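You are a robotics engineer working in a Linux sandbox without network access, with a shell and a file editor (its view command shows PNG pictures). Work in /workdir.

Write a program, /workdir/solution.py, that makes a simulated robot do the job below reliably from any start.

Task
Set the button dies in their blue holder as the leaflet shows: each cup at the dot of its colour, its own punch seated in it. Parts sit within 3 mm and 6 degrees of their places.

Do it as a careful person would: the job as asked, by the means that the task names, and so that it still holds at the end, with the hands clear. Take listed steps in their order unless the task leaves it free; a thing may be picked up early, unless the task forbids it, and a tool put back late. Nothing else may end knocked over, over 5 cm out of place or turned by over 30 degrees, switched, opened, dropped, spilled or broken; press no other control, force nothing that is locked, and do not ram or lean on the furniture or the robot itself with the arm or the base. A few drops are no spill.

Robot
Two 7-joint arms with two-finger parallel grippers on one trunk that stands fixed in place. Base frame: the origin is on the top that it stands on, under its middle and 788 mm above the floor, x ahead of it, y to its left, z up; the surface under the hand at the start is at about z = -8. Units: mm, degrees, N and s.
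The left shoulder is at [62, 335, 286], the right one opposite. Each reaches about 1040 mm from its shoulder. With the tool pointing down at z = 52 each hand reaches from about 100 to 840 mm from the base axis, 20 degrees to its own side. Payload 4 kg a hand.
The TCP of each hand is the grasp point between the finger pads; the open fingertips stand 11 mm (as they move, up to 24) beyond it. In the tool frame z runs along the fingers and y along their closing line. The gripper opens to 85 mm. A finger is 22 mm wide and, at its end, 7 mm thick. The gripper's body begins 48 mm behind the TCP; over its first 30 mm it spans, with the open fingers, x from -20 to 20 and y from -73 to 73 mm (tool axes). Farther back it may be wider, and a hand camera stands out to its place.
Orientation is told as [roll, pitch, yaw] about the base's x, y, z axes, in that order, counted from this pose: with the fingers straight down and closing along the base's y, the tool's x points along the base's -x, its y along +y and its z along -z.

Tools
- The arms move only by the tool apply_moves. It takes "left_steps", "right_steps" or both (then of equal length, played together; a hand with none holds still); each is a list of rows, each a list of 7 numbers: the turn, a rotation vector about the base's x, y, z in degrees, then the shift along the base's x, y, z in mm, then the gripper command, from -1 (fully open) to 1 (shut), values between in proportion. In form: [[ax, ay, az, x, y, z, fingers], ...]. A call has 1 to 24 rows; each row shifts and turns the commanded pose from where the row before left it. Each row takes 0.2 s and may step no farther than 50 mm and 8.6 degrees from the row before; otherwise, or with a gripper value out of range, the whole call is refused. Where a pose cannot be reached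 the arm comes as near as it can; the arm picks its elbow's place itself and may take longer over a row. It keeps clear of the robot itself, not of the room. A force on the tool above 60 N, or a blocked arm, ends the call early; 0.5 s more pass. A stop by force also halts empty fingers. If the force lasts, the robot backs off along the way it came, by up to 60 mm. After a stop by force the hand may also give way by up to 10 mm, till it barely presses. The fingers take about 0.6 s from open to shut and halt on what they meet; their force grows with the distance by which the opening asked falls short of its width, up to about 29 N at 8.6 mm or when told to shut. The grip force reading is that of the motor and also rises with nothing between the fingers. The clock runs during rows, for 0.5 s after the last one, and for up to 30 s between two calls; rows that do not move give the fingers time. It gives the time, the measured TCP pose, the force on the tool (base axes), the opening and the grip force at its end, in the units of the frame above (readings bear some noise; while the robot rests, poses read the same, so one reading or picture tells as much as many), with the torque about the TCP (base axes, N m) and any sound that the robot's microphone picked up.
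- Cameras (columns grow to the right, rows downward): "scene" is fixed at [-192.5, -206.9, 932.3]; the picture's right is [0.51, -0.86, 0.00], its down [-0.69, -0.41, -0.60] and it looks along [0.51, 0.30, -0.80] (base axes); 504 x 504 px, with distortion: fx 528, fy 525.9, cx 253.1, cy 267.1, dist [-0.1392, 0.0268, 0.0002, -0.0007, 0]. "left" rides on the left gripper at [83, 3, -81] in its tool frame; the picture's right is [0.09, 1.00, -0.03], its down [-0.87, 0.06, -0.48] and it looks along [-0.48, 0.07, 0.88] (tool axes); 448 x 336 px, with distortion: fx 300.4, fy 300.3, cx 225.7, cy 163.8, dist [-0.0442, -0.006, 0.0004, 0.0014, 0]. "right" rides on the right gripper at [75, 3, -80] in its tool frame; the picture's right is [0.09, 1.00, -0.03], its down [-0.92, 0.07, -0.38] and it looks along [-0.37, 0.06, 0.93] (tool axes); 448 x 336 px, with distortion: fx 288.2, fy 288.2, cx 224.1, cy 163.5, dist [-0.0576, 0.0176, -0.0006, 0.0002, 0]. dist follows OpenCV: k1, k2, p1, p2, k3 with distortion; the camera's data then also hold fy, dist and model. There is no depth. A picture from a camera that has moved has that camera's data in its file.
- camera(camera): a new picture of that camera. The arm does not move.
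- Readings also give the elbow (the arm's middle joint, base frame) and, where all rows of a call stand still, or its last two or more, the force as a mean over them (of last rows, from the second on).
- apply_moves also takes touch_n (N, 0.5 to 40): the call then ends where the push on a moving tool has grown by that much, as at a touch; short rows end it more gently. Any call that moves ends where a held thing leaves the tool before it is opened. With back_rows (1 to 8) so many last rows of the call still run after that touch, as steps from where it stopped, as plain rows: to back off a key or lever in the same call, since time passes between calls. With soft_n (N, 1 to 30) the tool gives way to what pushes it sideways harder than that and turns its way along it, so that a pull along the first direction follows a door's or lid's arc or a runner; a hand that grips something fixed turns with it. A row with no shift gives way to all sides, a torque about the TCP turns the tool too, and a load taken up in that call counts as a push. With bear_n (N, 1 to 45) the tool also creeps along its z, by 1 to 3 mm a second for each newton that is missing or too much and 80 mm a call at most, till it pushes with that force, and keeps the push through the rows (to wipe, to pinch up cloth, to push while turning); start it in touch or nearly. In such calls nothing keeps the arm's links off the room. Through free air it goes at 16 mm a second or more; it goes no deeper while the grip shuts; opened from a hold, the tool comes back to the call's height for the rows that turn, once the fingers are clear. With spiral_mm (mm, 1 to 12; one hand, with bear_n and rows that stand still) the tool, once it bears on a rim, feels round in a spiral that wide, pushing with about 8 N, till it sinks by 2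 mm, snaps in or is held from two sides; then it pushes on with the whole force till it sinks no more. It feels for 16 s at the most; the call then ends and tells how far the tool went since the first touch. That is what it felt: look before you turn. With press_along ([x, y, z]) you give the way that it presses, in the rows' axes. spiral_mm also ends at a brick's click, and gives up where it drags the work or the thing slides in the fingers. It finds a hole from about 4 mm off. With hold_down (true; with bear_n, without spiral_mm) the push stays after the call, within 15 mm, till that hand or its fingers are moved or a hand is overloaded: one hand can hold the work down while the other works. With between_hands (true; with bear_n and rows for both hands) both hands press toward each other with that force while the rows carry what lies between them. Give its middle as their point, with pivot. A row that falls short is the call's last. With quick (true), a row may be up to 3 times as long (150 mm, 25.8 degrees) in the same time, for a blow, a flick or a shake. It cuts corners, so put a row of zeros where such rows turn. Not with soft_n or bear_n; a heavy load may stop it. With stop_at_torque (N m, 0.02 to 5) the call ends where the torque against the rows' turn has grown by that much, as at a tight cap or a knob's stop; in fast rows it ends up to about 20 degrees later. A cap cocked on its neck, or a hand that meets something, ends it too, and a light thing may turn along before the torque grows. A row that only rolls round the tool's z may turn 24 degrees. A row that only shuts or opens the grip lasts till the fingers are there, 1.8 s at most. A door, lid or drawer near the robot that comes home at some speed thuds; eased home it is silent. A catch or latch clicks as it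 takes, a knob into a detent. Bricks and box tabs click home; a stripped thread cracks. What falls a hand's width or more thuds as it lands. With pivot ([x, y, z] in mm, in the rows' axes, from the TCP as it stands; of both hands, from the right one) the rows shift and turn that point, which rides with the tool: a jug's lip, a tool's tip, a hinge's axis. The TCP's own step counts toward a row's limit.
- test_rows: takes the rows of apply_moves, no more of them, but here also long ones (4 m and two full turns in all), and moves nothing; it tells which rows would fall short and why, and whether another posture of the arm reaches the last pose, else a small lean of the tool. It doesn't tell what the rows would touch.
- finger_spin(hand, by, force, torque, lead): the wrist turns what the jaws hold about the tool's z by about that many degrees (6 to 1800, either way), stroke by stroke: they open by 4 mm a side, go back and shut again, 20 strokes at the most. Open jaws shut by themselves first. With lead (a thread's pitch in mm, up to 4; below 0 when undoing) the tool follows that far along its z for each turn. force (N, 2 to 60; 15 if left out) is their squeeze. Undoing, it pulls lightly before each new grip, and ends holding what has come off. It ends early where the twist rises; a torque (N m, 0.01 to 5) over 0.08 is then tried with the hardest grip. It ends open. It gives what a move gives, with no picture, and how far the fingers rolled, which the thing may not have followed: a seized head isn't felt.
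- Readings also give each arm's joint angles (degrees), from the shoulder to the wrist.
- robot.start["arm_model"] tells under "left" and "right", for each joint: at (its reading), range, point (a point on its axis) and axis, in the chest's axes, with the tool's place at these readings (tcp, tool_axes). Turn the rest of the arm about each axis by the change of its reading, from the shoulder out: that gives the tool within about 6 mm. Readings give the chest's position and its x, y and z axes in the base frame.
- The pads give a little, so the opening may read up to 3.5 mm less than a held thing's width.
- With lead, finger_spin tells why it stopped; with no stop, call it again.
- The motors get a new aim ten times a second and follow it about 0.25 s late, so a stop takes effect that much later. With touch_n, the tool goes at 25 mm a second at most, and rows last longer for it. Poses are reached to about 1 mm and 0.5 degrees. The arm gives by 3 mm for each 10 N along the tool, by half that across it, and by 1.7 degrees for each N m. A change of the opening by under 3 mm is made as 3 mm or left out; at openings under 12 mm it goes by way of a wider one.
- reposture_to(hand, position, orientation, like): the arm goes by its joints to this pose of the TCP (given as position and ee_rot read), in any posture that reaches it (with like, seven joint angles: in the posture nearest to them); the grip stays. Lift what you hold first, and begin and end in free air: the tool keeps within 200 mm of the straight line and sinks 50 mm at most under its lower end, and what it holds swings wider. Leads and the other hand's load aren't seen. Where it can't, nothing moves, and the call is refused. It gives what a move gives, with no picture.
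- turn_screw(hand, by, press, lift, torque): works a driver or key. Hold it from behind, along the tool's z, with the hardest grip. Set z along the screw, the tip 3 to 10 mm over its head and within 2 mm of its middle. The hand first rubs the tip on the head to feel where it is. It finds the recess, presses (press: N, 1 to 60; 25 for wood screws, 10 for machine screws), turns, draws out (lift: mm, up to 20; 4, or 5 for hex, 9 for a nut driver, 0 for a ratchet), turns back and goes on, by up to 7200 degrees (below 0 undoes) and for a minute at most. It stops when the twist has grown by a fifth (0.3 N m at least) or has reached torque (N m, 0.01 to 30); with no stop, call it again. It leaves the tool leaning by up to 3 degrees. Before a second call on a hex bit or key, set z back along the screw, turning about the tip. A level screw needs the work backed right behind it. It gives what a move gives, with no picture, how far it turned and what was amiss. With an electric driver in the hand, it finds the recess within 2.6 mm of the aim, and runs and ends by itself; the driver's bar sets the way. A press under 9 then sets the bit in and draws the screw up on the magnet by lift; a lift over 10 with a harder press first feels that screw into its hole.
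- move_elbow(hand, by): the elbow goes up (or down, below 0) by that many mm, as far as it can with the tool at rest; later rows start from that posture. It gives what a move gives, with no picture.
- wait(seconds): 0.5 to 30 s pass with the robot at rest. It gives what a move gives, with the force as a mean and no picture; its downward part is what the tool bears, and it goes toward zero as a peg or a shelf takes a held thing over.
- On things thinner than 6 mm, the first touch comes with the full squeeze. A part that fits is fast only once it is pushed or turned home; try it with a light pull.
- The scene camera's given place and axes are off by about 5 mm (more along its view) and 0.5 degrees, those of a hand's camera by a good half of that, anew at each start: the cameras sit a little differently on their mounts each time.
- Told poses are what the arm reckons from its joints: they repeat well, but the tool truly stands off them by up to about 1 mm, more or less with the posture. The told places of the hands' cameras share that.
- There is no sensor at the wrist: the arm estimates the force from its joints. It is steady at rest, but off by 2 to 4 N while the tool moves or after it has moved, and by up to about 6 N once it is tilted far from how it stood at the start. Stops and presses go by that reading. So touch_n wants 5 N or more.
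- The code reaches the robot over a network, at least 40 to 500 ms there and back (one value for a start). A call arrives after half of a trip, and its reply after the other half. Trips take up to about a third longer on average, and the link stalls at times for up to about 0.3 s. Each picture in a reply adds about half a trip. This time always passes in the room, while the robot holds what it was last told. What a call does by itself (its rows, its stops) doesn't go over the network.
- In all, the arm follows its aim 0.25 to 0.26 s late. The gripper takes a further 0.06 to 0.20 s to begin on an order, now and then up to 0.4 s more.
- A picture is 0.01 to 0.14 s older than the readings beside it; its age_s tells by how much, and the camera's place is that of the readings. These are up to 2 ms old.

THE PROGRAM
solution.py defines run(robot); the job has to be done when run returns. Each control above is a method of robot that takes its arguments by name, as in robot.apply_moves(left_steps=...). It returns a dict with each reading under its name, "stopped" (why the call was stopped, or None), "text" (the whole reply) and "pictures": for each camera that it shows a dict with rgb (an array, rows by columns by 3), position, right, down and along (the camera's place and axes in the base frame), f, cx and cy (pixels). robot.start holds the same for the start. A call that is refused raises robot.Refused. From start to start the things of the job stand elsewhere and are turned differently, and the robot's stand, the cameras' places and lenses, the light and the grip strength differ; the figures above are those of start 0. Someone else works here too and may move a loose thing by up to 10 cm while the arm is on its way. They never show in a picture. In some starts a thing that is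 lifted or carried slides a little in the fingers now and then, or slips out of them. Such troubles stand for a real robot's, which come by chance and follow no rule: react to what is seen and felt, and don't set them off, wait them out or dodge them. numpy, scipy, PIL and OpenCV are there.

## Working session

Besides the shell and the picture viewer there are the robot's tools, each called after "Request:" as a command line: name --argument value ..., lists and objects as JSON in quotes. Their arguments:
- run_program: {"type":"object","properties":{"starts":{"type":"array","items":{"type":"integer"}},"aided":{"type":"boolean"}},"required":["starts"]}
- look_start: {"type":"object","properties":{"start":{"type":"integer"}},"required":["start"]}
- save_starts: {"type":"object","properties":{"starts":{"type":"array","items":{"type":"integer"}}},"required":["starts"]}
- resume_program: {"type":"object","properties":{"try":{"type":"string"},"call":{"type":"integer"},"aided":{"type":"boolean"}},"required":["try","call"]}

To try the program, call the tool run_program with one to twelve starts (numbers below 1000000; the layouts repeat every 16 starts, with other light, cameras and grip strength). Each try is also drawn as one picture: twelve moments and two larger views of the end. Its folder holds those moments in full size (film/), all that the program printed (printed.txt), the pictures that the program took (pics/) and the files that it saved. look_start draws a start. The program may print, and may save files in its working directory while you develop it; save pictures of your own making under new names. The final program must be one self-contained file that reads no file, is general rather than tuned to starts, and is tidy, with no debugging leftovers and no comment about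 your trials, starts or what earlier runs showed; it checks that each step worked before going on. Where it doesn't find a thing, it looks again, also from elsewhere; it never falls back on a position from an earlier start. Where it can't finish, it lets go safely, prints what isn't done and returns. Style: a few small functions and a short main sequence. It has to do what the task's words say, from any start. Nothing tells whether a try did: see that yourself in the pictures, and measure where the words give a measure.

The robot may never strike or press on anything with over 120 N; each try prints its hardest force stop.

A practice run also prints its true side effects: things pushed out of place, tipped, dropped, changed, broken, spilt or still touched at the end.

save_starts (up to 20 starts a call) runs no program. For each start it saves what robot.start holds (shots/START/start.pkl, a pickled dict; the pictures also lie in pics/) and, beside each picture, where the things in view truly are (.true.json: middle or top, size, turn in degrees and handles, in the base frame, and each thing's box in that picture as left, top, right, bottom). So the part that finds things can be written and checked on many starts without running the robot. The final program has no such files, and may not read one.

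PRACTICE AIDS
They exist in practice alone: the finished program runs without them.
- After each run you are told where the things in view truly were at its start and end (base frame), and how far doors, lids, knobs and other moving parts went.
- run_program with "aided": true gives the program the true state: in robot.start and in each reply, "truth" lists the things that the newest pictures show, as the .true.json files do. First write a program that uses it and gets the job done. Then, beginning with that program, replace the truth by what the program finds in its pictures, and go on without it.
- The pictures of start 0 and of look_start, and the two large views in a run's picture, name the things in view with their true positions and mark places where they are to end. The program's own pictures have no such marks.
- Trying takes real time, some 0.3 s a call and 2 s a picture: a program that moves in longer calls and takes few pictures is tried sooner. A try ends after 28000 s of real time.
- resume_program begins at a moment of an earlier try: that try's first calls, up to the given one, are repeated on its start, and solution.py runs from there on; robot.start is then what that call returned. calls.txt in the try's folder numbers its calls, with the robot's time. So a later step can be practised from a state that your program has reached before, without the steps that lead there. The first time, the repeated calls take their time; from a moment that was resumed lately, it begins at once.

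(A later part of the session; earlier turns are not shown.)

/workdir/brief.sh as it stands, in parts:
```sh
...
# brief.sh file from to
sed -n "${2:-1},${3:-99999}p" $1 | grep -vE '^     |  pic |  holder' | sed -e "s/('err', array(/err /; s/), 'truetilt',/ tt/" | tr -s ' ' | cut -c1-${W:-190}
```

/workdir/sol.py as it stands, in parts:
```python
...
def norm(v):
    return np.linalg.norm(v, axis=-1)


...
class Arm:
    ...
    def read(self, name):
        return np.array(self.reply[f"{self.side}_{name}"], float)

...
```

Request:
run_program --starts '[208,209,210,211,212,213,214,215,220,221,222,223]' --aided true

```text
start 208: the program ran to its end; ended at 607 s after 262 calls; force stops 0; side effects: none; picture: runs/017_start208/film.png
truly, at the start (base frame, mm): red cup die middle [421.0, 223.0, 35.0], turned -102.0 degrees; red punch die middle [338.0, -202.0, 34.0], turned 94.0 degrees; yellow cup die middle [275.0, 201.0, 33.0], turned -97.0 degrees; yellow punch die middle [193.0, -187.0, 34.0], turned 129.0 degrees; green cup die middle [359.0, 201.0, 35.0], turned 157.0 degrees; green punch die middle [290.0, -232.0, 34.0], turned 36.0 degrees; blue cup die middle [308.0, 247.0, 35.0], turned 48.0 degrees; blue punch die middle [311.0, -291.0, 34.0], turned 46.0 degrees; black cup die middle [406.0, 152.0, 35.0], turned -78.0 degrees; black punch die middle [209.0, -249.0, 34.0], turned -39.0 degrees; die set leaflet middle [536.0, 51.0, 125.0], turned -102.0 degrees; die holder middle [317.0, -14.0, 27.0], turned -102.0 degrees; starch bottle trigger middle [555.0, -189.0, 172.0], turned to -0.0 degrees (shut 0.0, open 20.0); coat button middle [444.0, 618.0, -1.0], turned -115.0 degrees; button dish middle [426.0, 607.0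, 6.0], turned 168.0 degrees; coat button middle [438.0, 588.0, -1.0], turned -114.0 degrees
truly, at the end (base frame, mm): red cup die middle [343.0, 85.0, 40.0], turned -42.0 degrees; red punch die middle [343.0, 85.0, 67.0], turned 94.0 degrees; yellow cup die middle [334.0, 39.0, 40.0], turned -141.0 degrees; yellow punch die middle [334.0, 39.0, 67.0], turned 129.0 degrees; green cup die middle [323.0, -9.0, 40.0], turned 157.0 degrees; green punch die middle [322.0, -9.0, 67.0], turned 37.0 degrees; blue cup die middle [312.0, -59.0, 40.0], turned 33.0 degrees; blue punch die middle [312.0, -59.0, 67.0], turned 46.0 degrees; black cup die middle [300.0, -112.0, 40.0], turned -78.0 degrees; black punch die middle [300.0, -112.0, 67.0], turned -53.0 degrees; presser foot lever middle [287.0, -625.0, 178.0], turned to 48.0 degrees (shut 0.0, open 50.0); sewing machine needle bar middle [266.0, -671.0, 152.0], slid to 0.0 (shut 0.0, open 24.0); bobbin winder start key middle [408.0, -479.0, 35.0], slid to -0.0 (shut 0.0, open 2.0); bobbin winder spindle middle [441.0, -517.0, 36.0], turned to -0.0 degrees (shut 0.0, open 360.0); thread spool middle [332.0, -468.0, 18.0], turned -167.0 degrees; sewing machine middle [267.0, -791.0, 152.0], turned -102.0 degrees
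truly, parts that move: starch bottle trigger turns from 0 (shut) to 20 (open) degrees: -0 at the start, -0 to -0 on the way, -0 at the end; iron heat dial turns from 0 (shut) to 270 (open) degrees: 0 at the start, 0 to 0 on the way, 0 at the end; bobbin winder start key slides from 0 (shut) to 2 (open) mm: -0 at the start, -0 to -0 on the way, -0 at the end; bobbin winder spindle turns from 0 (shut) to 360 (open) degrees: -0 at the start, -0 to -0 on the way, -0 at the end; presser foot lever turns from 0 (shut) to 50 (open) degrees: 48 at the start, 48 to 48 on the way, 48 at the end; sewing machine needle bar slides from 0 (shut) to 24 (open) mm: 0 at the start, 0 to 0 on the way, 0 at the end
green punch: the fingers did not get it
All cups and punches are seated.
 cpu 125

start 209: the program ran to its end; ended at 485 s after 239 calls; force stops 0; side effects: none; picture: runs/017_start209/film.png
truly, at the start (base frame, mm): red cup die middle [339.0, 278.0, 38.0], turned -89.0 degrees; red punch die middle [362.0, -144.0, 37.0], turned -125.0 degrees; yellow cup die middle [226.0, 208.0, 38.0], turned 156.0 degrees; yellow punch die middle [219.0, -169.0, 37.0], turned 49.0 degrees; green cup die middle [224.0, 276.0, 38.0], turned -97.0 degrees; green punch die middle [303.0, -197.0, 37.0], turned 132.0 degrees; blue cup die middle [284.0, 243.0, 38.0], turned -89.0 degrees; blue punch die middle [345.0, -235.0, 37.0], turned 17.0 degrees; black cup die middle [341.0, 206.0, 38.0], turned -137.0 degrees; black punch die middle [251.0, -237.0, 37.0], turned 62.0 degrees; iron heat dial middle [415.0, 437.0, 74.0], turned to 0.0 degrees (shut 0.0, open 270.0); die set leaflet middle [490.0, 139.0, 128.0], turned -89.0 degrees; sewing box right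 lid middle [523.0, 744.0, 100.0], turned to -0.0 degrees (shut 0.0, open 115.0); iron middle [400.0, 437.0, 71.0], turned 1.0 degrees; die holder middle [293.0, 25.0, 30.0], turned -89.0 degrees; starch bottle trigger middle [614.0, -60.0, 175.0], turned to -0.0 degrees (shut 0.0, open 20.0)
truly, at the end (base frame, mm): red cup die middle [295.0, 126.0, 43.0], turned -29.0 degrees; red punch die middle [295.0, 126.0, 70.0], turned -125.0 degrees; yellow cup die middle [296.0, 80.0, 43.0], turned 155.0 degrees; yellow punch die middle [296.0, 79.0, 70.0], turned 49.0 degrees; green cup die middle [297.0, 31.0, 43.0], turned -37.0 degrees; green punch die middle [298.0, 31.0, 70.0], turned 132.0 degrees; blue cup die middle [299.0, -20.0, 43.0], turned -89.0 degrees; blue punch die middle [299.0, -20.0, 70.0], turned 17.0 degrees; black cup die middle [299.0, -74.0, 43.0], turned -137.0 degrees; black punch die middle [299.0, -74.0, 70.0], turned 62.0 degrees; presser foot lever middle [405.0, -577.0, 181.0], turned to 48.0 degrees (shut 0.0, open 50.0); sewing machine needle bar middle [395.0, -627.0, 155.0], slid to 0.0 (shut 0.0, open 24.0); iron heat dial middle [415.0, 437.0, 74.0], turned to 0.0 degrees (shut 0.0, open 270.0); sewing machine middle [424.0, -743.0, 155.0], turned -89.0 degrees; iron middle [400.0, 437.0, 71.0], turned 1.0 degrees; sewing box right lid middle [523.0, 744.0, 100.0], turned to -0.0 degrees (shut 0.0, open 115.0)
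truly, parts that move: iron heat dial turns from 0 (shut) to 270 (open) degrees: 0 at the start, 0 to 0 on the way, 0 at the end; sewing box right lid turns from 0 (shut) to 115 (open) degrees: -0 at the start, -0 to -0 on the way, -0 at the end; starch bottle trigger turns from 0 (shut) to 20 (open) degrees: -0 at the start, -0 to -0 on the way, -0 at the end; bobbin winder start key slides from 0 (shut) to 2 (open) mm: -0 at the start, -0 to -0 on the way, -0 at the end; presser foot lever turns from 0 (shut) to 50 (open) degrees: 48 at the start, 48 to 48 on the way, 48 at the end; sewing machine needle bar slides from 0 (shut) to 24 (open) mm: 0 at the start, 0 to 0 on the way, 0 at the end
All cups and punches are seated.
 cpu 97

start 210: the program ran to its end; ended at 554 s after 240 calls; force stops 0; side effects: none; picture: runs/017_start210/film.png
truly, at the start (base frame, mm): red cup die middle [324.0, 276.0, 36.0], turned -99.0 degrees; red punch die middle [154.0, -171.0, 35.0], turned 19.0 degrees; yellow cup die middle [193.0, 224.0, 36.0], turned 135.0 degrees; yellow punch die middle [231.0, -190.0, 35.0], turned 117.0 degrees; green cup die middle [204.0, 294.0, 36.0], turned -122.0 degrees; green punch die middle [183.0, -214.0, 35.0], turned 5.0 degrees; blue cup die middle [259.0, 250.0, 36.0], turned -26.0 degrees; blue punch die middle [248.0, -264.0, 35.0], turned -157.0 degrees; black cup die middle [312.0, 201.0, 36.0], turned -99.0 degrees; black punch die middle [105.0, -232.0, 35.0], turned -89.0 degrees; sewing box right lid middle [599.0, 688.0, 95.0], turned to -0.0 degrees (shut 0.0, open 115.0); iron heat dial middle [440.0, 404.0, 70.0], turned to 0.0 degrees (shut 0.0, open 270.0); coat button middle [333.0,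 627.0, -2.0], turned -111.0 degrees; die set leaflet middle [463.0, 97.0, 124.0], turned -99.0 degrees; coat button middle [338.0, 657.0, -2.0], turned -112.0 degrees; button dish middle [320.0, 645.0, 4.0], turned 171.0 degrees
truly, at the end (base frame, mm): red cup die middle [250.0, 126.0, 41.0], turned -158.0 degrees; red punch die middle [250.0, 126.0, 70.0], turned -11.0 degrees; yellow cup die middle [243.0, 78.0, 41.0], turned 149.0 degrees; yellow punch die middle [243.0, 78.0, 70.0], turned 117.0 degrees; green cup die middle [235.0, 27.0, 41.0], turned -46.0 degrees; green punch die middle [236.0, 27.0, 70.0], turned -25.0 degrees; blue cup die middle [227.0, -26.0, 41.0], turned 4.0 degrees; blue punch die middle [227.0, -26.0, 70.0], turned -157.0 degrees; black cup die middle [218.0, -82.0, 41.0], turned -99.0 degrees; black punch die middle [218.0, -83.0, 70.0], turned 107.0 degrees; presser foot lever middle [257.0, -593.0, 177.0], turned to 48.0 degrees (shut 0.0, open 50.0); sewing machine needle bar middle [238.0, -641.0, 151.0], slid to 0.0 (shut 0.0, open 24.0); iron heat dial middle [440.0, 404.0, 70.0], turned to 0.0 degrees (shut 0.0, open 270.0); sewing machine middle [247.0, -760.0, 151.0], turned -99.0 degrees; bobbin winder spindle middle [404.0, -476.0, 35.0], turned to -0.0 degrees (shut 0.0, open 360.0); bobbin winder start key middle [369.0, -440.0, 33.0], slid to -0.0 (shut 0.0, open 2.0)
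truly, parts that move: sewing box right lid turns from 0 (shut) to 115 (open) degrees: -0 at the start, -0 to -0 on the way, -0 at the end; iron heat dial turns from 0 (shut) to 270 (open) degrees: 0 at the start, 0 to 0 on the way, 0 at the end; starch bottle trigger turns from 0 (shut) to 20 (open) degrees: -0 at the start, -0 to -0 on the way, -0 at the end; bobbin winder start key slides from 0 (shut) to 2 (open) mm: -0 at the start, -0 to -0 on the way, -0 at the end; bobbin winder spindle turns from 0 (shut) to 360 (open) degrees: -0 at the start, -0 to -0 on the way, -0 at the end; presser foot lever turns from 0 (shut) to 50 (open) degrees: 48 at the start, 48 to 48 on the way, 48 at the end; sewing machine needle bar slides from 0 (shut) to 24 (open) mm: 0 at the start, 0 to 0 on the way, 0 at the end
All cups and punches are seated.
 cpu 99

start 211: the program ran to its end; ended at 565 s after 265 calls; force stops 0; side effects: none; picture: runs/017_start211/film.png
truly, at the start (base frame, mm): red cup die middle [315.0, 353.0, 34.0], turned -50.0 degrees; red punch die middle [367.0, -95.0, 34.0], turned 83.0 degrees; yellow cup die middle [202.0, 272.0, 34.0], turned -85.0 degrees; yellow punch die middle [214.0, -110.0, 34.0], turned 17.0 degrees; green punch die middle [308.0, -148.0, 34.0], turned -107.0 degrees; blue cup die middle [259.0, 313.0, 34.0], turned 55.0 degrees; blue punch die middle [356.0, -185.0, 34.0], turned 164.0 degrees; black cup die middle [322.0, 278.0, 34.0], turned -85.0 degrees; black punch die middle [230.0, -184.0, 34.0], turned -4.0 degrees; iron heat dial middle [398.0, 507.0, 69.0], turned to 0.0 degrees (shut 0.0, open 270.0); sewing box right lid middle [486.0, 820.0, 95.0], turned to -0.0 degrees (shut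 0.0, open 115.0); iron middle [383.0, 505.0, 66.0], turned 5.0 degrees; iron plug middle [665.0, 590.0, 100.0], turned -85.0 degrees; die holder middle [284.0, 85.0, 27.0], turned -85.0 degrees; iron cord middle [592.0, 562.0, 12.0]; green work board middle [279.0, 85.0, 11.0], turned -85.0 degrees
truly, at the end (base frame, mm): red cup die middle [279.0, 192.0, 40.0], turned 10.0 degrees; red punch die middle [279.0, 192.0, 68.0], turned 83.0 degrees; yellow cup die middle [284.0, 143.0, 40.0], turned -11.0 degrees; yellow punch die middle [283.0, 143.0, 68.0], turned 17.0 degrees; green cup die middle [288.0, 92.0, 40.0], turned -158.0 degrees; green punch die middle [288.0, 92.0, 68.0], turned -107.0 degrees; blue cup die middle [293.0, 39.0, 40.0], turned 23.0 degrees; blue punch die middle [293.0, 39.0, 68.0], turned 164.0 degrees; black cup die middle [298.0, -17.0, 40.0], turned -85.0 degrees; black punch die middle [298.0, -17.0, 68.0], turned -1.0 degrees; sewing machine start key middle [428.0, -553.0, 168.0], slid to -0.0 (shut 0.0, open 2.0); presser foot lever middle [455.0, -506.0, 176.0], turned to 48.0 degrees (shut 0.0, open 50.0); sewing machine needle bar middle [448.0, -556.0, 150.0], slid to 0.0 (shut 0.0, open 24.0); iron heat dial middle [398.0, 507.0, 69.0], turned to 0.0 degrees (shut 0.0, open 270.0); sewing machine middle [485.0, -670.0, 150.0], turned -85.0 degrees; sewing machine stitch dial middle [413.0, -812.0, 145.0], turned to 0.0 degrees (shut 0.0, open 120.0)
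truly, parts that move: iron heat dial turns from 0 (shut) to 270 (open) degrees: 0 at the start, 0 to 0 on the way, 0 at the end; sewing box right lid turns from 0 (shut) to 115 (open) degrees: -0 at the start, -0 to -0 on the way, -0 at the end; bobbin winder start key slides from 0 (shut) to 2 (open) mm: -0 at the start, -0 to -0 on the way, -0 at the end; sewing machine start key slides from 0 (shut) to 2 (open) mm: -0 at the start, -0 to -0 on the way, -0 at the end; presser foot lever turns from 0 (shut) to 50 (open) degrees: 48 at the start, 48 to 48 on the way, 48 at the end; sewing machine needle bar slides from 0 (shut) to 24 (open) mm: 0 at the start, 0 to 0 on the way, 0 at the end; sewing machine stitch dial turns from 0 (shut) to 120 (open) degrees: 0 at the start, 0 to 0 on the way, 0 at the end
black punch: it is not where it was
All cups and punches are seated.
 cpu 130

start 212: the program ran to its end; ended at 691 s after 294 calls; force stops 0; side effects: none; picture: runs/017_start212/film.png
truly, at the start (base frame, mm): red cup die middle [323.0, 345.0, 40.0], turned -139.0 degrees; red punch die middle [259.0, -106.0, 39.0], turned 58.0 degrees; yellow cup die middle [211.0, 262.0, 40.0], turned 111.0 degrees; yellow punch die middle [373.0, -84.0, 39.0], turned 31.0 degrees; green cup die middle [268.0, 304.0, 40.0], turned -13.0 degrees; green punch die middle [379.0, -154.0, 39.0], turned 153.0 degrees; blue cup die middle [203.0, 333.0, 40.0], turned -16.0 degrees; blue punch die middle [323.0, -156.0, 39.0], turned -22.0 degrees; black cup die middle [331.0, 271.0, 40.0], turned -54.0 degrees; black punch die middle [258.0, -207.0, 39.0], turned 6.0 degrees; iron heat dial middle [403.0, 500.0, 74.0], turned to 0.0 degrees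 (shut 0.0, open 270.0); starch bottle trigger middle [602.0, -26.0, 175.0], turned to -0.0 degrees (shut 0.0, open 20.0); iron middle [388.0, 499.0, 71.0], turned 6.0 degrees; die holder middle [297.0, 77.0, 32.0], turned -84.0 degrees; iron plug middle [668.0, 588.0, 105.0], turned -84.0 degrees; die set leaflet middle [504.0, 209.0, 128.0], turned -84.0 degrees
truly, at the end (base frame, mm): red cup die middle [290.0, 184.0, 45.0], turned -94.0 degrees; red punch die middle [290.0, 184.0, 74.0], turned 60.0 degrees; yellow cup die middle [296.0, 134.0, 45.0], turned -175.0 degrees; yellow punch die middle [296.0, 134.0, 74.0], turned 36.0 degrees; green cup die middle [301.0, 84.0, 45.0], turned 17.0 degrees; green punch die middle [301.0, 84.0, 74.0], turned 152.0 degrees; blue cup die middle [306.0, 30.0, 45.0], turned 59.0 degrees; blue punch die middle [306.0, 30.0, 74.0], turned -24.0 degrees; black cup die middle [312.0, -25.0, 45.0], turned -54.0 degrees; black punch die middle [312.0, -25.0, 74.0], turned 7.0 degrees; presser foot lever middle [479.0, -511.0, 181.0], turned to 48.0 degrees (shut 0.0, open 50.0); sewing machine needle bar middle [472.0, -562.0, 155.0], slid to 0.0 (shut 0.0, open 24.0); iron heat dial middle [403.0, 500.0, 74.0], turned to 0.0 degrees (shut 0.0, open 270.0); sewing machine presser foot middle [486.0, -562.0, 72.0], slid to -0.0 (shut 0.0, open 5.0); sewing machine middle [511.0, -675.0, 155.0], turned -84.0 degrees; sewing machine stitch dial middle [442.0, -818.0, 150.0], turned to 0.0 degrees (shut 0.0, open 120.0)
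truly, parts that move: iron heat dial turns from 0 (shut) to 270 (open) degrees: 0 at the start, 0 to 0 on the way, 0 at the end; starch bottle trigger turns from 0 (shut) to 20 (open) degrees: -0 at the start, -0 to -0 on the way, -0 at the end; sewing box right lid turns from 0 (shut) to 115 (open) degrees: -0 at the start, -0 to -0 on the way, -0 at the end; bobbin winder start key slides from 0 (shut) to 2 (open) mm: -0 at the start, -0 to -0 on the way, -0 at the end; presser foot lever turns from 0 (shut) to 50 (open) degrees: 48 at the start, 48 to 48 on the way, 48 at the end; sewing machine needle bar slides from 0 (shut) to 24 (open) mm: 0 at the start, 0 to 0 on the way, 0 at the end; sewing machine presser foot slides from 0 (shut) to 5 (open) mm: -0 at the start, -0 to -0 on the way, -0 at the end; sewing machine stitch dial turns from 0 (shut) to 120 (open) degrees: 0 at the start, 0 to 0 on the way, 0 at the end
yellow cup: it slipped out of the fingers
red punch: it slipped out of the fingers
All cups and punches are seated.
 cpu 157

start 213: the program ran to its end; ended at 456 s after 238 calls; force stops 0; side effects: none; picture: runs/017_start213/film.png
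truly, at the start (base frame, mm): red cup die middle [294.0, 306.0, 41.0], turned -82.0 degrees; red punch die middle [367.0, -132.0, 41.0], turned -4.0 degrees; yellow cup die middle [188.0, 222.0, 41.0], turned 128.0 degrees; yellow punch die middle [257.0, -147.0, 41.0], turned 50.0 degrees; green cup die middle [178.0, 290.0, 41.0], turned 128.0 degrees; green punch die middle [359.0, -193.0, 41.0], turned 135.0 degrees; blue cup die middle [242.0, 264.0, 41.0], turned 50.0 degrees; blue punch die middle [316.0, -175.0, 41.0], turned -30.0 degrees; black cup die middle [304.0, 234.0, 41.0], turned -82.0 degrees; black punch die middle [239.0, -229.0, 41.0], turned -9.0 degrees; iron heat dial middle [350.0, 468.0, 77.0], turned to 0.0 degrees (shut 0.0, open 270.0); die set leaflet middle [460.0, 181.0, 131.0], turned -82.0 degrees; die holder middle [277.0, 44.0, 34.0], turned -82.0 degrees; starch bottle trigger middle [625.0, -64.0, 179.0], turned to -0.0 degrees (shut 0.0, open 20.0); iron plug middle [612.0, 565.0, 108.0], turned -82.0 degrees; iron middle [335.0, 466.0, 74.0], turned 8.0 degrees
truly, at the end (base frame, mm): red cup die middle [267.0, 147.0, 47.0], turned -142.0 degrees; red punch die middle [267.0, 147.0, 74.0], turned -4.0 degrees; yellow cup die middle [274.0, 100.0, 47.0], turned 157.0 degrees; yellow punch die middle [274.0, 100.0, 74.0], turned 45.0 degrees; green cup die middle [281.0, 51.0, 47.0], turned -138.0 degrees; green punch die middle [281.0, 51.0, 74.0], turned 135.0 degrees; blue cup die middle [288.0, -1.0, 47.0], turned 35.0 degrees; blue punch die middle [288.0, -1.0, 74.0], turned -30.0 degrees; black cup die middle [296.0, -54.0, 47.0], turned -82.0 degrees; black punch die middle [296.0, -55.0, 74.0], turned -7.0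 degrees; sewing machine start key middle [434.0, -588.0, 176.0], slid to -0.0 (shut 0.0, open 2.0); presser foot lever middle [459.0, -540.0, 184.0], turned to 48.0 degrees (shut 0.0, open 50.0); sewing machine needle bar middle [454.0, -590.0, 158.0], slid to 0.0 (shut 0.0, open 24.0); iron heat dial middle [350.0, 468.0, 77.0], turned to 0.0 degrees (shut 0.0, open 270.0); sewing machine middle [497.0, -702.0, 158.0], turned -82.0 degrees; iron middle [335.0, 466.0, 74.0], turned 8.0 degrees
truly, parts that move: iron heat dial turns from 0 (shut) to 270 (open) degrees: 0 at the start, 0 to 0 on the way, 0 at the end; starch bottle trigger turns from 0 (shut) to 20 (open) degrees: -0 at the start, -0 to -0 on the way, -0 at the end; bobbin winder start key slides from 0 (shut) to 2 (open) mm: -0 at the start, -0 to -0 on the way, -0 at the end; sewing box right lid turns from 0 (shut) to 115 (open) degrees: -0 at the start, -0 to -0 on the way, -0 at the end; sewing machine start key slides from 0 (shut) to 2 (open) mm: -0 at the start, -0 to -0 on the way, -0 at the end; presser foot lever turns from 0 (shut) to 50 (open) degrees: 48 at the start, 48 to 48 on the way, 48 at the end; sewing machine needle bar slides from 0 (shut) to 24 (open) mm: 0 at the start, 0 to 0 on the way, 0 at the end
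All cups and punches are seated.
 cpu 99

start 214: the program ran to its end; ended at 466 s after 237 calls; force stops 0; side effects: none; picture: runs/017_start214/film.png
truly, at the start (base frame, mm): red cup die middle [335.0, 250.0, 41.0], turned -98.0 degrees; red punch die middle [292.0, -183.0, 41.0], turned 11.0 degrees; yellow cup die middle [213.0, 198.0, 41.0], turned -98.0 degrees; yellow punch die middle [151.0, -181.0, 41.0], turned -15.0 degrees; green cup die middle [222.0, 265.0, 41.0], turned -98.0 degrees; green punch die middle [282.0, -240.0, 41.0], turned -55.0 degrees; blue cup die middle [275.0, 224.0, 41.0], turned 147.0 degrees; blue punch die middle [210.0, -215.0, 41.0], turned 135.0 degrees; black cup die middle [326.0, 179.0, 41.0], turned -152.0 degrees; black punch die middle [166.0, -236.0, 41.0], turned 154.0 degrees; starch bottle trigger middle [529.0, -152.0, 179.0], turned to -0.0 degrees (shut 0.0, open 20.0); iron heat dial middle [434.0, 397.0, 78.0], turned to 0.0 degrees (shut 0.0, open 270.0); die set leaflet middle [464.0, 91.0, 132.0], turned -98.0 degrees; sewing box right lid middle [589.0, 684.0, 104.0], turned to -0.0 degrees (shut 0.0, open 115.0); coat button middle [324.0, 618.0, 6.0], turned -110.0 degrees; iron middle [420.0, 399.0, 75.0], turned -8.0 degrees
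truly, at the end (base frame, mm): red cup die middle [269.0, 108.0, 47.0], turned -38.0 degrees; red punch die middle [270.0, 108.0, 74.0], turned 11.0 degrees; yellow cup die middle [263.0, 61.0, 47.0], turned -97.0 degrees; yellow punch die middle [263.0, 61.0, 74.0], turned -61.0 degrees; green cup die middle [256.0, 13.0, 47.0], turned -112.0 degrees; green punch die middle [256.0, 13.0, 74.0], turned -55.0 degrees; blue cup die middle [250.0, -38.0, 47.0], turned 162.0 degrees; blue punch die middle [250.0, -37.0, 74.0], turned 135.0 degrees; black cup die middle [243.0, -90.0, 47.0], turned -152.0 degrees; black punch die middle [243.0, -91.0, 74.0], turned 49.0 degrees; presser foot lever middle [270.0, -603.0, 185.0], turned to 48.0 degrees (shut 0.0, open 50.0); sewing machine needle bar middle [252.0, -651.0, 159.0], slid to 0.0 (shut 0.0, open 24.0); iron heat dial middle [434.0, 397.0, 78.0], turned to 0.0 degrees (shut 0.0, open 270.0); bobbin winder spindle middle [415.0, -483.0, 43.0], turned to -0.0 degrees (shut 0.0, open 360.0); bobbin winder start key middle [379.0, -448.0, 42.0], slid to -0.0 (shut 0.0, open 2.0); sewing machine middle [263.0, -771.0, 159.0], turned -98.0 degrees
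truly, parts that move: starch bottle trigger turns from 0 (shut) to 20 (open) degrees: -0 at the start, -0 to -0 on the way, -0 at the end; iron heat dial turns from 0 (shut) to 270 (open) degrees: 0 at the start, 0 to 0 on the way, 0 at the end; sewing box right lid turns from 0 (shut) to 115 (open) degrees: -0 at the start, -0 to -0 on the way, -0 at the end; bobbin winder start key slides from 0 (shut) to 2 (open) mm: -0 at the start, -0 to -0 on the way, -0 at the end; bobbin winder spindle turns from 0 (shut) to 360 (open) degrees: -0 at the start, -0 to -0 on the way, -0 at the end; presser foot lever turns from 0 (shut) to 50 (open) degrees: 48 at the start, 48 to 48 on the way, 48 at the end; sewing machine needle bar slides from 0 (shut) to 24 (open) mm: 0 at the start, 0 to 0 on the way, 0 at the end
All cups and punches are seated.
 cpu 99

start 215: the program ran to its end; ended at 537 s after 261 calls; force stops 0; side effects: none; picture: runs/017_start215/film.png
truly, at the start (base frame, mm): red cup die middle [368.0, 304.0, 34.0], turned -89.0 degrees; red punch die middle [271.0, -128.0, 34.0], turned 155.0 degrees; yellow cup die middle [253.0, 233.0, 34.0], turned 5.0 degrees; yellow punch die middle [378.0, -120.0, 34.0], turned -150.0 degrees; green cup die middle [252.0, 302.0, 34.0], turned -89.0 degrees; green punch die middle [319.0, -181.0, 34.0], turned -21.0 degrees; blue cup die middle [311.0, 269.0, 34.0], turned 23.0 degrees; blue punch die middle [373.0, -214.0, 34.0], turned 123.0 degrees; black cup die middle [369.0, 231.0, 34.0], turned -89.0 degrees; black punch die middle [268.0, -183.0, 34.0], turned -41.0 degrees; die holder middle [320.0, 48.0, 27.0], turned -89.0 degrees; die set leaflet middle [518.0, 162.0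, 124.0], turned -89.0 degrees; green work board middle [315.0, 48.0, 12.0], turned -89.0 degrees; iron heat dial middle [443.0, 460.0, 71.0], turned to 0.0 degrees (shut 0.0, open 270.0); iron middle [429.0, 460.0, 67.0], turned 1.0 degrees; sewing box right lid middle [554.0, 767.0, 96.0], turned to -0.0 degrees (shut 0.0, open 115.0)
truly, at the end (base frame, mm): red cup die middle [323.0, 151.0, 40.0], turned -29.0 degrees; red punch die middle [323.0, 151.0, 67.0], turned 154.0 degrees; yellow cup die middle [323.0, 104.0, 40.0], turned 5.0 degrees; yellow punch die middle [323.0, 104.0, 67.0], turned -150.0 degrees; green cup die middle [324.0, 54.0, 40.0], turned -104.0 degrees; green punch die middle [323.0, 54.0, 67.0], turned -21.0 degrees; blue cup die middle [324.0, 3.0, 40.0], turned 38.0 degrees; blue punch die middle [324.0, 3.0, 67.0], turned 124.0 degrees; black cup die middle [325.0, -51.0, 40.0], turned -89.0 degrees; black punch die middle [325.0, -51.0, 67.0], turned -41.0 degrees; presser foot lever middle [429.0, -553.0, 178.0], turned to 48.0 degrees (shut 0.0, open 50.0); sewing machine needle bar middle [418.0, -603.0, 151.0], slid to 0.0 (shut 0.0, open 24.0); sewing machine presser bar middle [441.0, -605.0, 108.0], slid to 12.0 (shut 0.0, open 12.0); sewing machine presser foot middle [431.0, -605.0, 68.0], slid to -0.0 (shut 0.0, open 5.0); iron heat dial middle [443.0, 460.0, 71.0], turned to 0.0 degrees (shut 0.0, open 270.0); sewing machine middle [447.0, -720.0, 152.0], turned -89.0 degrees
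truly, parts that move: iron heat dial turns from 0 (shut) to 270 (open) degrees: 0 at the start, 0 to 0 on the way, 0 at the end; sewing box right lid turns from 0 (shut) to 115 (open) degrees: -0 at the start, -0 to -0 on the way, -0 at the end; bobbin winder start key slides from 0 (shut) to 2 (open) mm: -0 at the start, -0 to -0 on the way, -0 at the end; presser foot lever turns from 0 (shut) to 50 (open) degrees: 48 at the start, 48 to 48 on the way, 48 at the end; sewing machine presser bar slides from 0 (shut) to 12 (open) mm: 12 at the start, 12 to 12 on the way, 12 at the end; sewing machine presser foot slides from 0 (shut) to 5 (open) mm: -0 at the start, -0 to -0 on the way, -0 at the end; sewing machine needle bar slides from 0 (shut) to 24 (open) mm: 0 at the start, 0 to 0 on the way, 0 at the end
green punch: it is not where it was
All cups and punches are seated.
 cpu 130

start 220: the program ran to its end; ended at 492 s after 240 calls; force stops 0; side effects: none; picture: runs/017_start220/film.png
truly, at the start (base frame, mm): red cup die middle [181.0, 267.0, 33.0], turned -159.0 degrees; red punch die middle [323.0, -113.0, 34.0], turned -156.0 degrees; yellow cup die middle [340.0, 301.0, 33.0], turned 45.0 degrees; yellow punch die middle [224.0, -108.0, 34.0], turned -157.0 degrees; green cup die middle [199.0, 316.0, 34.0], turned -159.0 degrees; green punch die middle [274.0, -157.0, 34.0], turned 166.0 degrees; blue cup die middle [258.0, 282.0, 34.0], turned 38.0 degrees; blue punch die middle [313.0, -183.0, 34.0], turned 178.0 degrees; black cup die middle [315.0, 244.0, 34.0], turned -65.0 degrees; black punch die middle [219.0, -178.0, 34.0], turned 150.0 degrees; iron heat dial middle [392.0, 472.0, 71.0], turned to 0.0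 degrees (shut 0.0, open 270.0); starch bottle trigger middle [569.0, -94.0, 172.0], turned to -0.0 degrees (shut 0.0, open 20.0); die set leaflet middle [463.0, 173.0, 124.0], turned -90.0 degrees; iron middle [377.0, 472.0, 67.0], turned 0.0 degrees; die holder middle [264.0, 62.0, 27.0], turned -90.0 degrees; iron plug middle [665.0, 534.0, 102.0], turned -90.0 degrees
truly, at the end (base frame, mm): red cup die middle [268.0, 164.0, 40.0], turned -8.0 degrees; red punch die middle [267.0, 164.0, 67.0], turned -156.0 degrees; yellow cup die middle [268.0, 117.0, 40.0], turned -1.0 degrees; yellow punch die middle [268.0, 118.0, 67.0], turned -157.0 degrees; green cup die middle [268.0, 68.0, 40.0], turned -100.0 degrees; green punch die middle [268.0, 68.0, 67.0], turned 166.0 degrees; blue cup die middle [269.0, 16.0, 40.0], turned 37.0 degrees; blue punch die middle [269.0, 16.0, 67.0], turned 178.0 degrees; black cup die middle [269.0, -38.0, 40.0], turned -64.0 degrees; black punch die middle [269.0, -38.0, 67.0], turned 149.0 degrees; presser foot lever middle [367.0, -541.0, 178.0], turned to 48.0 degrees (shut 0.0, open 50.0); sewing machine needle bar middle [356.0, -591.0, 151.0], slid to 0.0 (shut 0.0, open 24.0); sewing machine middle [383.0, -708.0, 152.0], turned -90.0 degrees; iron heat dial middle [392.0, 472.0, 71.0], turned to 0.0 degrees (shut 0.0, open 270.0); sewing machine stitch dial middle [300.0, -843.0, 147.0], turned to 0.0 degrees (shut 0.0, open 120.0); iron middle [377.0, 472.0, 67.0], turned 0.0 degrees
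truly, parts that move: iron heat dial turns from 0 (shut) to 270 (open) degrees: 0 at the start, 0 to 0 on the way, 0 at the end; starch bottle trigger turns from 0 (shut) to 20 (open) degrees: -0 at the start, -0 to -0 on the way, -0 at the end; sewing box right lid turns from 0 (shut) to 115 (open) degrees: -0 at the start, -0 to -0 on the way, -0 at the end; bobbin winder start key slides from 0 (shut) to 2 (open) mm: -0 at the start, -0 to -0 on the way, -0 at the end; bobbin winder spindle turns from 0 (shut) to 360 (open) degrees: -0 at the start, -0 to -0 on the way, -0 at the end; presser foot lever turns from 0 (shut) to 50 (open) degrees: 48 at the start, 48 to 48 on the way, 48 at the end; sewing machine needle bar slides from 0 (shut) to 24 (open) mm: 0 at the start, 0 to 0 on the way, 0 at the end; sewing machine stitch dial turns from 0 (shut) to 120 (open) degrees: 0 at the start, 0 to 0 on the way, 0 at the end
All cups and punches are seated.
 cpu 98

start 221: the program ran to its end; ended at 519 s after 237 calls; force stops 0; side effects: none; picture: runs/017_start221/film.png
truly, at the start (base frame, mm): red cup die middle [390.0, 277.0, 40.0], turned 57.0 degrees; red punch die middle [321.0, -173.0, 40.0], turned -180.0 degrees; yellow cup die middle [261.0, 228.0, 40.0], turned -24.0 degrees; yellow punch die middle [183.0, -162.0, 40.0], turned -1.0 degrees; green cup die middle [273.0, 297.0, 40.0], turned -100.0 degrees; green punch die middle [310.0, -245.0, 40.0], turned 20.0 degrees; blue cup die middle [327.0, 253.0, 40.0], turned 165.0 degrees; blue punch die middle [242.0, -210.0, 40.0], turned -17.0 degrees; black cup die middle [377.0, 204.0, 40.0], turned -33.0 degrees; black punch die middle [176.0, -223.0, 40.0],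 turned -27.0 degrees; die set leaflet middle [510.0, 104.0, 129.0], turned -100.0 degrees; die holder middle [293.0, 30.0, 32.0], turned -100.0 degrees; green work board middle [288.0, 31.0, 17.0], turned -100.0 degrees; starch bottle trigger middle [530.0, -159.0, 177.0], turned to -0.0 degrees (shut 0.0, open 20.0); iron heat dial middle [491.0, 412.0, 76.0], turned to 0.0 degrees (shut 0.0, open 270.0); iron middle [476.0, 414.0, 72.0], turned -10.0 degrees
truly, at the end (base frame, mm): red cup die middle [316.0, 133.0, 46.0], turned 117.0 degrees; red punch die middle [316.0, 133.0, 74.0], turned -180.0 degrees; yellow cup die middle [308.0, 84.0, 46.0], turned -24.0 degrees; yellow punch die middle [307.0, 84.0, 74.0], turned -1.0 degrees; green cup die middle [299.0, 35.0, 46.0], turned -115.0 degrees; green punch die middle [299.0, 34.0, 74.0], turned 20.0 degrees; blue cup die middle [290.0, -16.0, 46.0], turned -165.0 degrees; blue punch die middle [290.0, -16.0, 74.0], turned -17.0 degrees; black cup die middle [281.0, -71.0, 46.0], turned -33.0 degrees; black punch die middle [281.0, -71.0, 74.0], turned -116.0 degrees; presser foot lever middle [289.0, -582.0, 183.0], turned to 48.0 degrees (shut 0.0, open 50.0); sewing machine needle bar middle [269.0, -629.0, 156.0], slid to 0.0 (shut 0.0, open 24.0); sewing machine middle [276.0, -748.0, 157.0], turned -100.0 degrees; bobbin winder spindle middle [438.0, -467.0, 40.0], turned to -0.0 degrees (shut 0.0, open 360.0); iron heat dial middle [491.0, 412.0, 76.0], turned to 0.0 degrees (shut 0.0, open 270.0); bobbin winder start key middle [404.0, -430.0, 39.0], slid to -0.0 (shut 0.0, open 2.0)
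truly, parts that move: starch bottle trigger turns from 0 (shut) to 20 (open) degrees: -0 at the start, -0 to -0 on the way, -0 at the end; iron heat dial turns from 0 (shut) to 270 (open) degrees: 0 at the start, 0 to 0 on the way, 0 at the end; bobbin winder spindle turns from 0 (shut) to 360 (open) degrees: -0 at the start, -0 to -0 on the way, -0 at the end; bobbin winder start key slides from 0 (shut) to 2 (open) mm: -0 at the start, -0 to -0 on the way, -0 at the end; presser foot lever turns from 0 (shut) to 50 (open) degrees: 48 at the start, 48 to 48 on the way, 48 at the end; sewing machine needle bar slides from 0 (shut) to 24 (open) mm: 0 at the start, 0 to 0 on the way, 0 at the end
All cups and punches are seated.
 cpu 100

start 222: the program ran to its end; ended at 555 s after 237 calls; force stops 0; side effects: none; picture: runs/017_start222/film.png
truly, at the start (base frame, mm): red cup die middle [326.0, 339.0, 36.0], turned -150.0 degrees; red punch die middle [260.0, -122.0, 36.0], turned 99.0 degrees; yellow cup die middle [222.0, 252.0, 36.0], turned -81.0 degrees; yellow punch die middle [404.0, -106.0, 36.0], turned 44.0 degrees; green cup die middle [211.0, 320.0, 36.0], turned -119.0 degrees; green punch die middle [341.0, -147.0, 36.0], turned 130.0 degrees; blue cup die middle [275.0, 296.0, 36.0], turned 137.0 degrees; blue punch die middle [416.0, -170.0, 36.0], turned 127.0 degrees; black cup die middle [338.0, 267.0, 36.0], turned -11.0 degrees; black punch die middle [298.0, -199.0, 36.0], turned 55.0 degrees; iron heat dial middle [379.0, 502.0, 72.0], turned to 0.0 degrees (shut 0.0, open 270.0); iron plug middle [639.0, 605.0, 103.0], turned -81.0 degrees; iron middle [364.0, 500.0, 69.0], turned 9.0 degrees; iron cord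 middle [569.0, 572.0, 15.0]; starch bottle trigger middle [638.0, 2.0, 173.0], turned to -0.0 degrees (shut 0.0, open 20.0); die holder middle [315.0, 77.0, 28.0], turned -81.0 degrees
truly, at the end (base frame, mm): red cup die middle [303.0, 180.0, 42.0], turned -85.0 degrees; red punch die middle [303.0, 180.0, 69.0], turned 99.0 degrees; yellow cup die middle [311.0, 132.0, 42.0], turned -81.0 degrees; yellow punch die middle [311.0, 132.0, 69.0], turned 44.0 degrees; green cup die middle [318.0, 84.0, 42.0], turned -59.0 degrees; green punch die middle [318.0, 83.0, 69.0], turned 130.0 degrees; blue cup die middle [327.0, 32.0, 42.0], turned 137.0 degrees; blue punch die middle [327.0, 32.0, 69.0], turned 127.0 degrees; black cup die middle [336.0, -21.0, 42.0], turned -11.0 degrees; black punch die middle [335.0, -22.0, 69.0], turned 55.0 degrees; iron heat dial middle [379.0, 502.0, 72.0], turned to 0.0 degrees (shut 0.0, open 270.0); iron middle [364.0, 500.0, 69.0], turned 9.0 degrees; sewing machine middle [550.0, -665.0, 153.0], turned -81.0 degrees; thread spool middle [409.0, -412.0, 19.0], turned -23.0 degrees; sewing box right lid middle [444.0, 822.0, 97.0], turned to -0.0 degrees (shut 0.0, open 115.0)
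truly, parts that move: iron heat dial turns from 0 (shut) to 270 (open) degrees: 0 at the start, 0 to 0 on the way, 0 at the end; starch bottle trigger turns from 0 (shut) to 20 (open) degrees: -0 at the start, -0 to -0 on the way, -0 at the end; sewing box right lid turns from 0 (shut) to 115 (open) degrees: -0 at the start, -0 to -0 on the way, -0 at the end
All cups and punches are seated.
 cpu 97

start 223: the program ran to its end; ended at 593 s after 237 calls; force stops 0; side effects: none; picture: runs/017_start223/film.png
truly, at the start (base frame, mm): red cup die middle [371.0, 329.0, 40.0], turned -100.0 degrees; red punch die middle [175.0, -85.0, 40.0], turned 36.0 degrees; yellow cup die middle [240.0, 281.0, 40.0], turned -177.0 degrees; yellow punch die middle [297.0, -106.0, 40.0], turned 52.0 degrees; green cup die middle [253.0, 351.0, 40.0], turned -100.0 degrees; green punch die middle [292.0, -185.0, 40.0], turned 67.0 degrees; blue cup die middle [306.0, 305.0, 40.0], turned 10.0 degrees; blue punch die middle [221.0, -168.0, 40.0], turned -152.0 degrees; black cup die middle [357.0, 256.0, 40.0], turned 86.0 degrees; black punch die middle [157.0, -179.0, 40.0], turned -102.0 degrees; die set leaflet middle [506.0, 148.0, 129.0], turned -100.0 degrees; iron heat dial middle [492.0, 456.0, 75.0], turned to 0.0 degrees (shut 0.0, open 270.0); iron middle [477.0, 458.0, 72.0], turned -10.0 degrees; die holder middle [270.0, 80.0, 32.0], turned -100.0 degrees; sewing box right lid middle [660.0, 735.0, 100.0], turned to -0.0 degrees (shut 0.0, open 115.0); green work board middle [265.0, 80.0, 17.0], turned -100.0 degrees
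truly, at the end (base frame, mm): red cup die middle [294.0, 183.0, 46.0], turned -43.0 degrees; red punch die middle [295.0, 183.0, 74.0], turned 36.0 degrees; yellow cup die middle [285.0, 135.0, 46.0], turned -177.0 degrees; yellow punch die middle [285.0, 135.0, 74.0], turned 52.0 degrees; green cup die middle [275.0, 84.0, 46.0], turned -115.0 degrees; green punch die middle [275.0, 84.0, 74.0], turned 67.0 degrees; blue cup die middle [266.0, 32.0, 46.0], turned 43.0 degrees; blue punch die middle [266.0, 32.0, 74.0], turned -152.0 degrees; black cup die middle [256.0, -24.0, 46.0], turned 89.0 degrees; black punch die middle [256.0, -24.0, 74.0], turned -132.0 degrees; presser foot lever middle [278.0, -536.0, 182.0], turned to 48.0 degrees (shut 0.0, open 50.0); sewing machine needle bar middle [258.0, -582.0, 156.0], slid to 0.0 (shut 0.0, open 24.0); sewing machine middle [263.0, -702.0, 156.0], turned -100.0 degrees; iron heat dial middle [492.0, 456.0, 75.0], turned to 0.0 degrees (shut 0.0, open 270.0); bobbin winder spindle middle [428.0, -423.0, 40.0], turned to -0.0 degrees (shut 0.0, open 360.0); bobbin winder start key middle [394.0, -386.0, 38.0], slid to -0.0 (shut 0.0, open 2.0)
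truly, parts that move: iron heat dial turns from 0 (shut) to 270 (open) degrees: 0 at the start, 0 to 0 on the way, 0 at the end; sewing box right lid turns from 0 (shut) to 115 (open) degrees: -0 at the start, -0 to -0 on the way, -0 at the end; bobbin winder spindle turns from 0 (shut) to 360 (open) degrees: -0 at the start, -0 to -0 on the way, -0 at the end; bobbin winder start key slides from 0 (shut) to 2 (open) mm: -0 at the start, -0 to -0 on the way, -0 at the end; presser foot lever turns from 0 (shut) to 50 (open) degrees: 48 at the start, 48 to 48 on the way, 48 at the end; sewing machine needle bar slides from 0 (shut) to 24 (open) mm: 0 at the start, 0 to 0 on the way, 0 at the end
All cups and punches are seated.
 cpu 98
```

```bash
cd /workdir && cp sol.py sol_v3.py && cat > near.py <<'EOF'
import sys,re,glob,numpy as np
for f in sorted(glob.glob(f'runs/{sys.argv[1]}*/out.txt')):
    t=open(f).read()
    N=re.findall(r'NOTE (\w+ \w+) (\d) (ok|NO) (?:seated)? ?([\d.-]+) rival ([\d.]+)',t)
    ok=[(float(s),float(s)-float(r),n,k) for n,k,o,s,r in N if o=='ok']
    I=np.array(re.findall(r'slid ([\d.-]+) high ([\d.-]+)',t),float)
    F=np.array([[float(x) for x in m.split()] for m in re.findall(r'F \[([^\]]+)\]',t)])
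    print(f.split('/')[1],'minscore %.2f %s'%(min(ok)[0],min(ok)[2:]),'minmargin %.2f %s %s'%min(x[1:] for x in ok),'NO',sum(o=='NO' for _,_,o,_,_ in N),'slid',I[:,0].max(),'h-s %.1f %.1f'%((I[:,1]-I[:,0]).min(),(I[:,1]-I[:,0]).max()),'F %.0f'%np.linalg.norm(F,axis=1).max(),{k:t.count(k) for k in ('SHORT','ELBOW','NOT FOLL','unreach','spiral','sound') if k in t})
EOF
python near.py 017; grep -h -B2 SHORT runs/017*/out.txt | cut -c1-260 | head -12
```

```text
017_start208 minscore 0.25 ('green cup', '3') minmargin -0.01 green cup 3 NO 0 slid 0.5 h-s -0.9 0.9 F 4 {'spiral': 1}
017_start209 minscore 0.30 ('green cup', '3') minmargin 0.06 green cup 3 NO 0 slid 1.5 h-s -1.6 0.8 F 3 {'spiral': 1}
017_start210 minscore 0.29 ('red cup', '3') minmargin 0.08 green cup 3 NO 0 slid 8.5 h-s -2.6 0.5 F 5 {}
017_start211 minscore 0.25 ('red cup', '1') minmargin 0.02 green cup 3 NO 1 slid 1.0 h-s -2.0 1.6 F 6 {'spiral': 3}
017_start212 minscore 0.24 ('red cup', '1') minmargin 0.02 red cup 1 NO 0 slid 2.0 h-s -0.9 0.5 F 7 {'ELBOW': 1, 'spiral': 1}
017_start213 minscore 0.28 ('green cup', '3') minmargin 0.04 green cup 3 NO 0 slid 10.5 h-s -2.4 0.6 F 4 {}
017_start214 minscore 0.31 ('green cup', '3') minmargin 0.07 black cup 1 NO 0 slid 1.0 h-s -1.9 -0.2 F 4 {}
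017_start215 minscore 0.28 ('green cup', '3') minmargin 0.03 green cup 3 NO 1 slid 1.5 h-s -1.6 -0.1 F 4 {'spiral': 2}
017_start220 minscore 0.27 ('green cup', '3') minmargin 0.01 green cup 3 NO 0 slid 2.0 h-s -2.5 0.2 F 4 {'spiral': 1}
017_start221 minscore 0.28 ('red cup', '3') minmargin 0.07 green cup 3 NO 0 slid 1.0 h-s -1.9 0.3 F 4 {}
017_start222 minscore 0.28 ('green cup', '3') minmargin 0.04 green cup 3 NO 0 slid 1.5 h-s -1.3 0.7 F 4 {}
017_start223 minscore 0.28 ('red cup', '1') minmargin 0.05 green cup 3 NO 0 slid 2.0 h-s -2.3 1.9 F 4 {}
```

```bash
cd /workdir && for s in 211 215 208; do grep -B6 -A9 spiral runs/017_start$s/out.txt | grep -v ' pic ' | sed -e "s/J \[[^]]*\]//; s/('err', array(/err /" | tr -s ' '| cut -c1-170 | grep -E 'holder|touch_n|spiral|INSERT|NOTE|TOUCH|--'; done | head -60
```

```text
 holder [-0.5 -1. 0. -0.7 -1. 0. ]
 r t 151.0 15 {'touch_n': 6} [292.7 38.5 84. ] [ -0.2 0. -84.4] F [-0.4 0.6 0. ] o 34.4 stopped in row 10 (right hand): the force on the tool changed by as much as was as
 TOUCH 15.2
 r t 155.1 2 {'bear_n': 8, 'spiral_mm': 3, 'press_along': [0, 0, -1]} [292.3 40.2 68.4] [ 0.1 0.4 -84.5] F [-1.8 -0.1 1.4] o 34.4 stopped in row 2 (right hand): it sank a
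 r t 156.4 5 {'touch_n': 5} [292.3 40.2 68.4] [ 0.1 0.4 -84.5] F [-1.8 0.6 0.8] o 34.4 stopped in row 3 (right hand): the force on the tool changed by as much as was aske
INSERT blue cup slid -2.0 high -0.4
 holder [-0.1 0. 0. -0.1 0. 0. ]
 NOTE blue cup 1 ok seated 0.34 rival 0.19 blue punch [293.1 38.1 58.6] tilt 0 az 0 offseat [-0.2 -0.1 0. ] err [0.1, 0.1, 1. ]), 'truetilt', 0)
--
 holder [0.5 0.8 0. 0.5 0.8 0. ]
 r t 184.8 15 {'touch_n': 6} [288.3 94. 84.2] [ 0. -5. -84.7] F [-2.1 0.3 0.3] o 30.4 stopped in row 9 (right hand): the force on the tool changed by as much as was asked
 TOUCH 15.2
 r t 188.5 2 {'bear_n': 8, 'spiral_mm': 3, 'press_along': [0, 0, -1]} [288.1 93. 68.5] [ -0.2 -5.3 -84.6] F [-1.5 -1. -0.6] o 30.4 stopped in row 2 (right hand): it sank 
 r t 189.8 5 {'touch_n': 5} [288.3 93. 68.5] [ -0.2 -5.3 -84.6] F [-1. -0.6 -0.8] o 30.4 stopped in row 3 (right hand): the force on the tool changed by as much as was as
INSERT green cup slid 0.5 high -0.5
 holder [0.1 0. 0. 0.1 0. 0. ]
 NOTE green cup 1 ok seated 0.33 rival 0.21 blue cup [289. 92.3 58.6] tilt 0 az 0 offseat [-0.1 0.6 0. ] err [1. , 0.3, 1. ]), 'truetilt', 0)
--
 holder [1.6 1.8 0. 1.6 1.8 0. ]
 r t 238.1 15 {'touch_n': 6} [280.2 189.1 81.8] [ 0.1 10.1 -84.6] F [-2.7 -0.1 -2.1] o 23.7 stopped in row 10 (right hand): the force on the tool changed by as much as wa
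 TOUCH 13.8
 r t 246.8 2 {'bear_n': 8, 'spiral_mm': 3, 'press_along': [0, 0, -1]} [279.3 188. 67.5] [ 1.3 11.3 -84.7] F [-2.9 1.7 -1.5] o 23.7 stopped in row 2 (right hand): it sank 
 r t 248.2 5 {'touch_n': 5} [279.3 188. 67.5] [ 1.3 11.3 -84.7] F [-2.8 1.7 -1.3] o 23.7 stopped in row 4 (right hand): the force on the tool changed by as much as was as
INSERT red cup slid 0.0 high -0.5
 holder [-0.3 0.1 0. -0.3 0.1 0. ]
 NOTE red cup 1 ok seated 0.25 rival 0.17 yellow cup [280.5 191.3 58.6] tilt 0 az 0 offseat [-0.1 0.1 0. ] err [1.5, 0.3, 1. ]), 'truetilt', 0)
 holder [ 0.2 -0.3 0. -0.3 -0.3 0. ]
 r t 187.2 15 {'touch_n': 6} [326.1 -51. 79.2] [ 0.1 0.3 -89.1] F [ 0.3 2.2 -1.8] o 38.1 stopped in row 10 (right hand): the force on the tool changed by as much as was a
 TOUCH 13.6
 r t 198.6 2 {'bear_n': 8, 'spiral_mm': 3, 'press_along': [0, 0, -1]} [324.3 -50.4 65.8] [ -0.2 0.1 -89.2] F [ 0.7 -0.3 -0.1] o 38.1 stopped in row 2 (right hand): it san
 r t 199.7 5 {'touch_n': 5} [324.3 -50.4 65.8] [ -0.2 0.1 -89.2] F [ 0.5 -0.4 0.2] o 38.1 stopped in row 3 (right hand): the force on the tool changed by as much as was a
INSERT black cup slid 0.5 high 0.2
 holder [-1.3 0. 0. -0.2 0. 0. ]
 NOTE black cup 1 ok seated 0.32 rival 0.23 black punch [325.4 -50.9 58. ] tilt 0 az 0 offseat [0. 0.2 0. ] err [0.4, 0.1, 1. ]), 'truetilt', 0)
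--
 holder [4.4 1.2 0. 0.6 1.2 0. ]
 r t 221.0 15 {'touch_n': 6} [322.9 151.6 81.4] [ 0. 5.1 -89. ] F [1.3 1.6 0.3] o 22.4 stopped in row 10 (right hand): the force on the tool changed by as much as was ask
 TOUCH 15.0
 r t 226.3 2 {'bear_n': 8, 'spiral_mm': 3, 'press_along': [0, 0, -1]} [322.8 148.9 66.3] [ 0. 5.7 -89.1] F [-0.2 1.6 -0.7] o 22.4 stopped in row 2 (right hand): it sank a
 r t 227.6 5 {'touch_n': 5} [322.8 148.9 66.3] [ 0. 5.6 -89.1] F [-0.1 1.6 -0.5] o 22.4 stopped in row 3 (right hand): the force on the tool changed by as much as was ask
INSERT red cup slid 1.5 high -0.1
 holder [-4.2 -0.4 0. -0.2 -0.3 0. ]
 NOTE red cup 1 ok seated 0.31 rival 0.18 yellow cup [324.1 150.8 58. ] tilt 0 az 0 offseat [ 0.5 -0.2 0. ] err [ 1.1, -0.2, 1. ]), 'truetilt', 0)
 holder [-2. 0.3 0. 0.6 -0.3 0. ]
 r t 243.9 16 {'touch_n': 6} [342.5 84.2 78.7] [ -0.1 0.2 -101.9] F [ 0.2 -1.1 -1.3] o 22.4 stopped in row 11 (right hand): the force on the tool changed by as much as wa
 TOUCH 13.1
 r t 251.4 2 {'bear_n': 8, 'spiral_mm': 3, 'press_along': [0, 0, -1]} [341.9 82.9 65.2] [ 0.6 1.3 -101.9] F [ 0.3 0.5 -1.1] o 22.4 stopped in row 2 (right hand): it sank 
 r t 252.9 5 {'touch_n': 5} [341.9 82.9 65.2] [ 0.6 1.3 -101.9] F [ 0.1 0.6 -1.3] o 22.4 stopped in row 4 (right hand): the force on the tool changed by as much as was as
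INSERT red cup slid 0.5 high -0.4
 holder [ 2.5 -0.4 0. -0.1 0.2 0. ]
 NOTE red cup 1 ok seated 0.37 rival 0.18 red punch [342.6 85. 57.8] tilt 0 az 0 offseat [-0.1 -0.2 0. ] err [-0.4, 1. , 0.8]), 'truetilt', 0)
```

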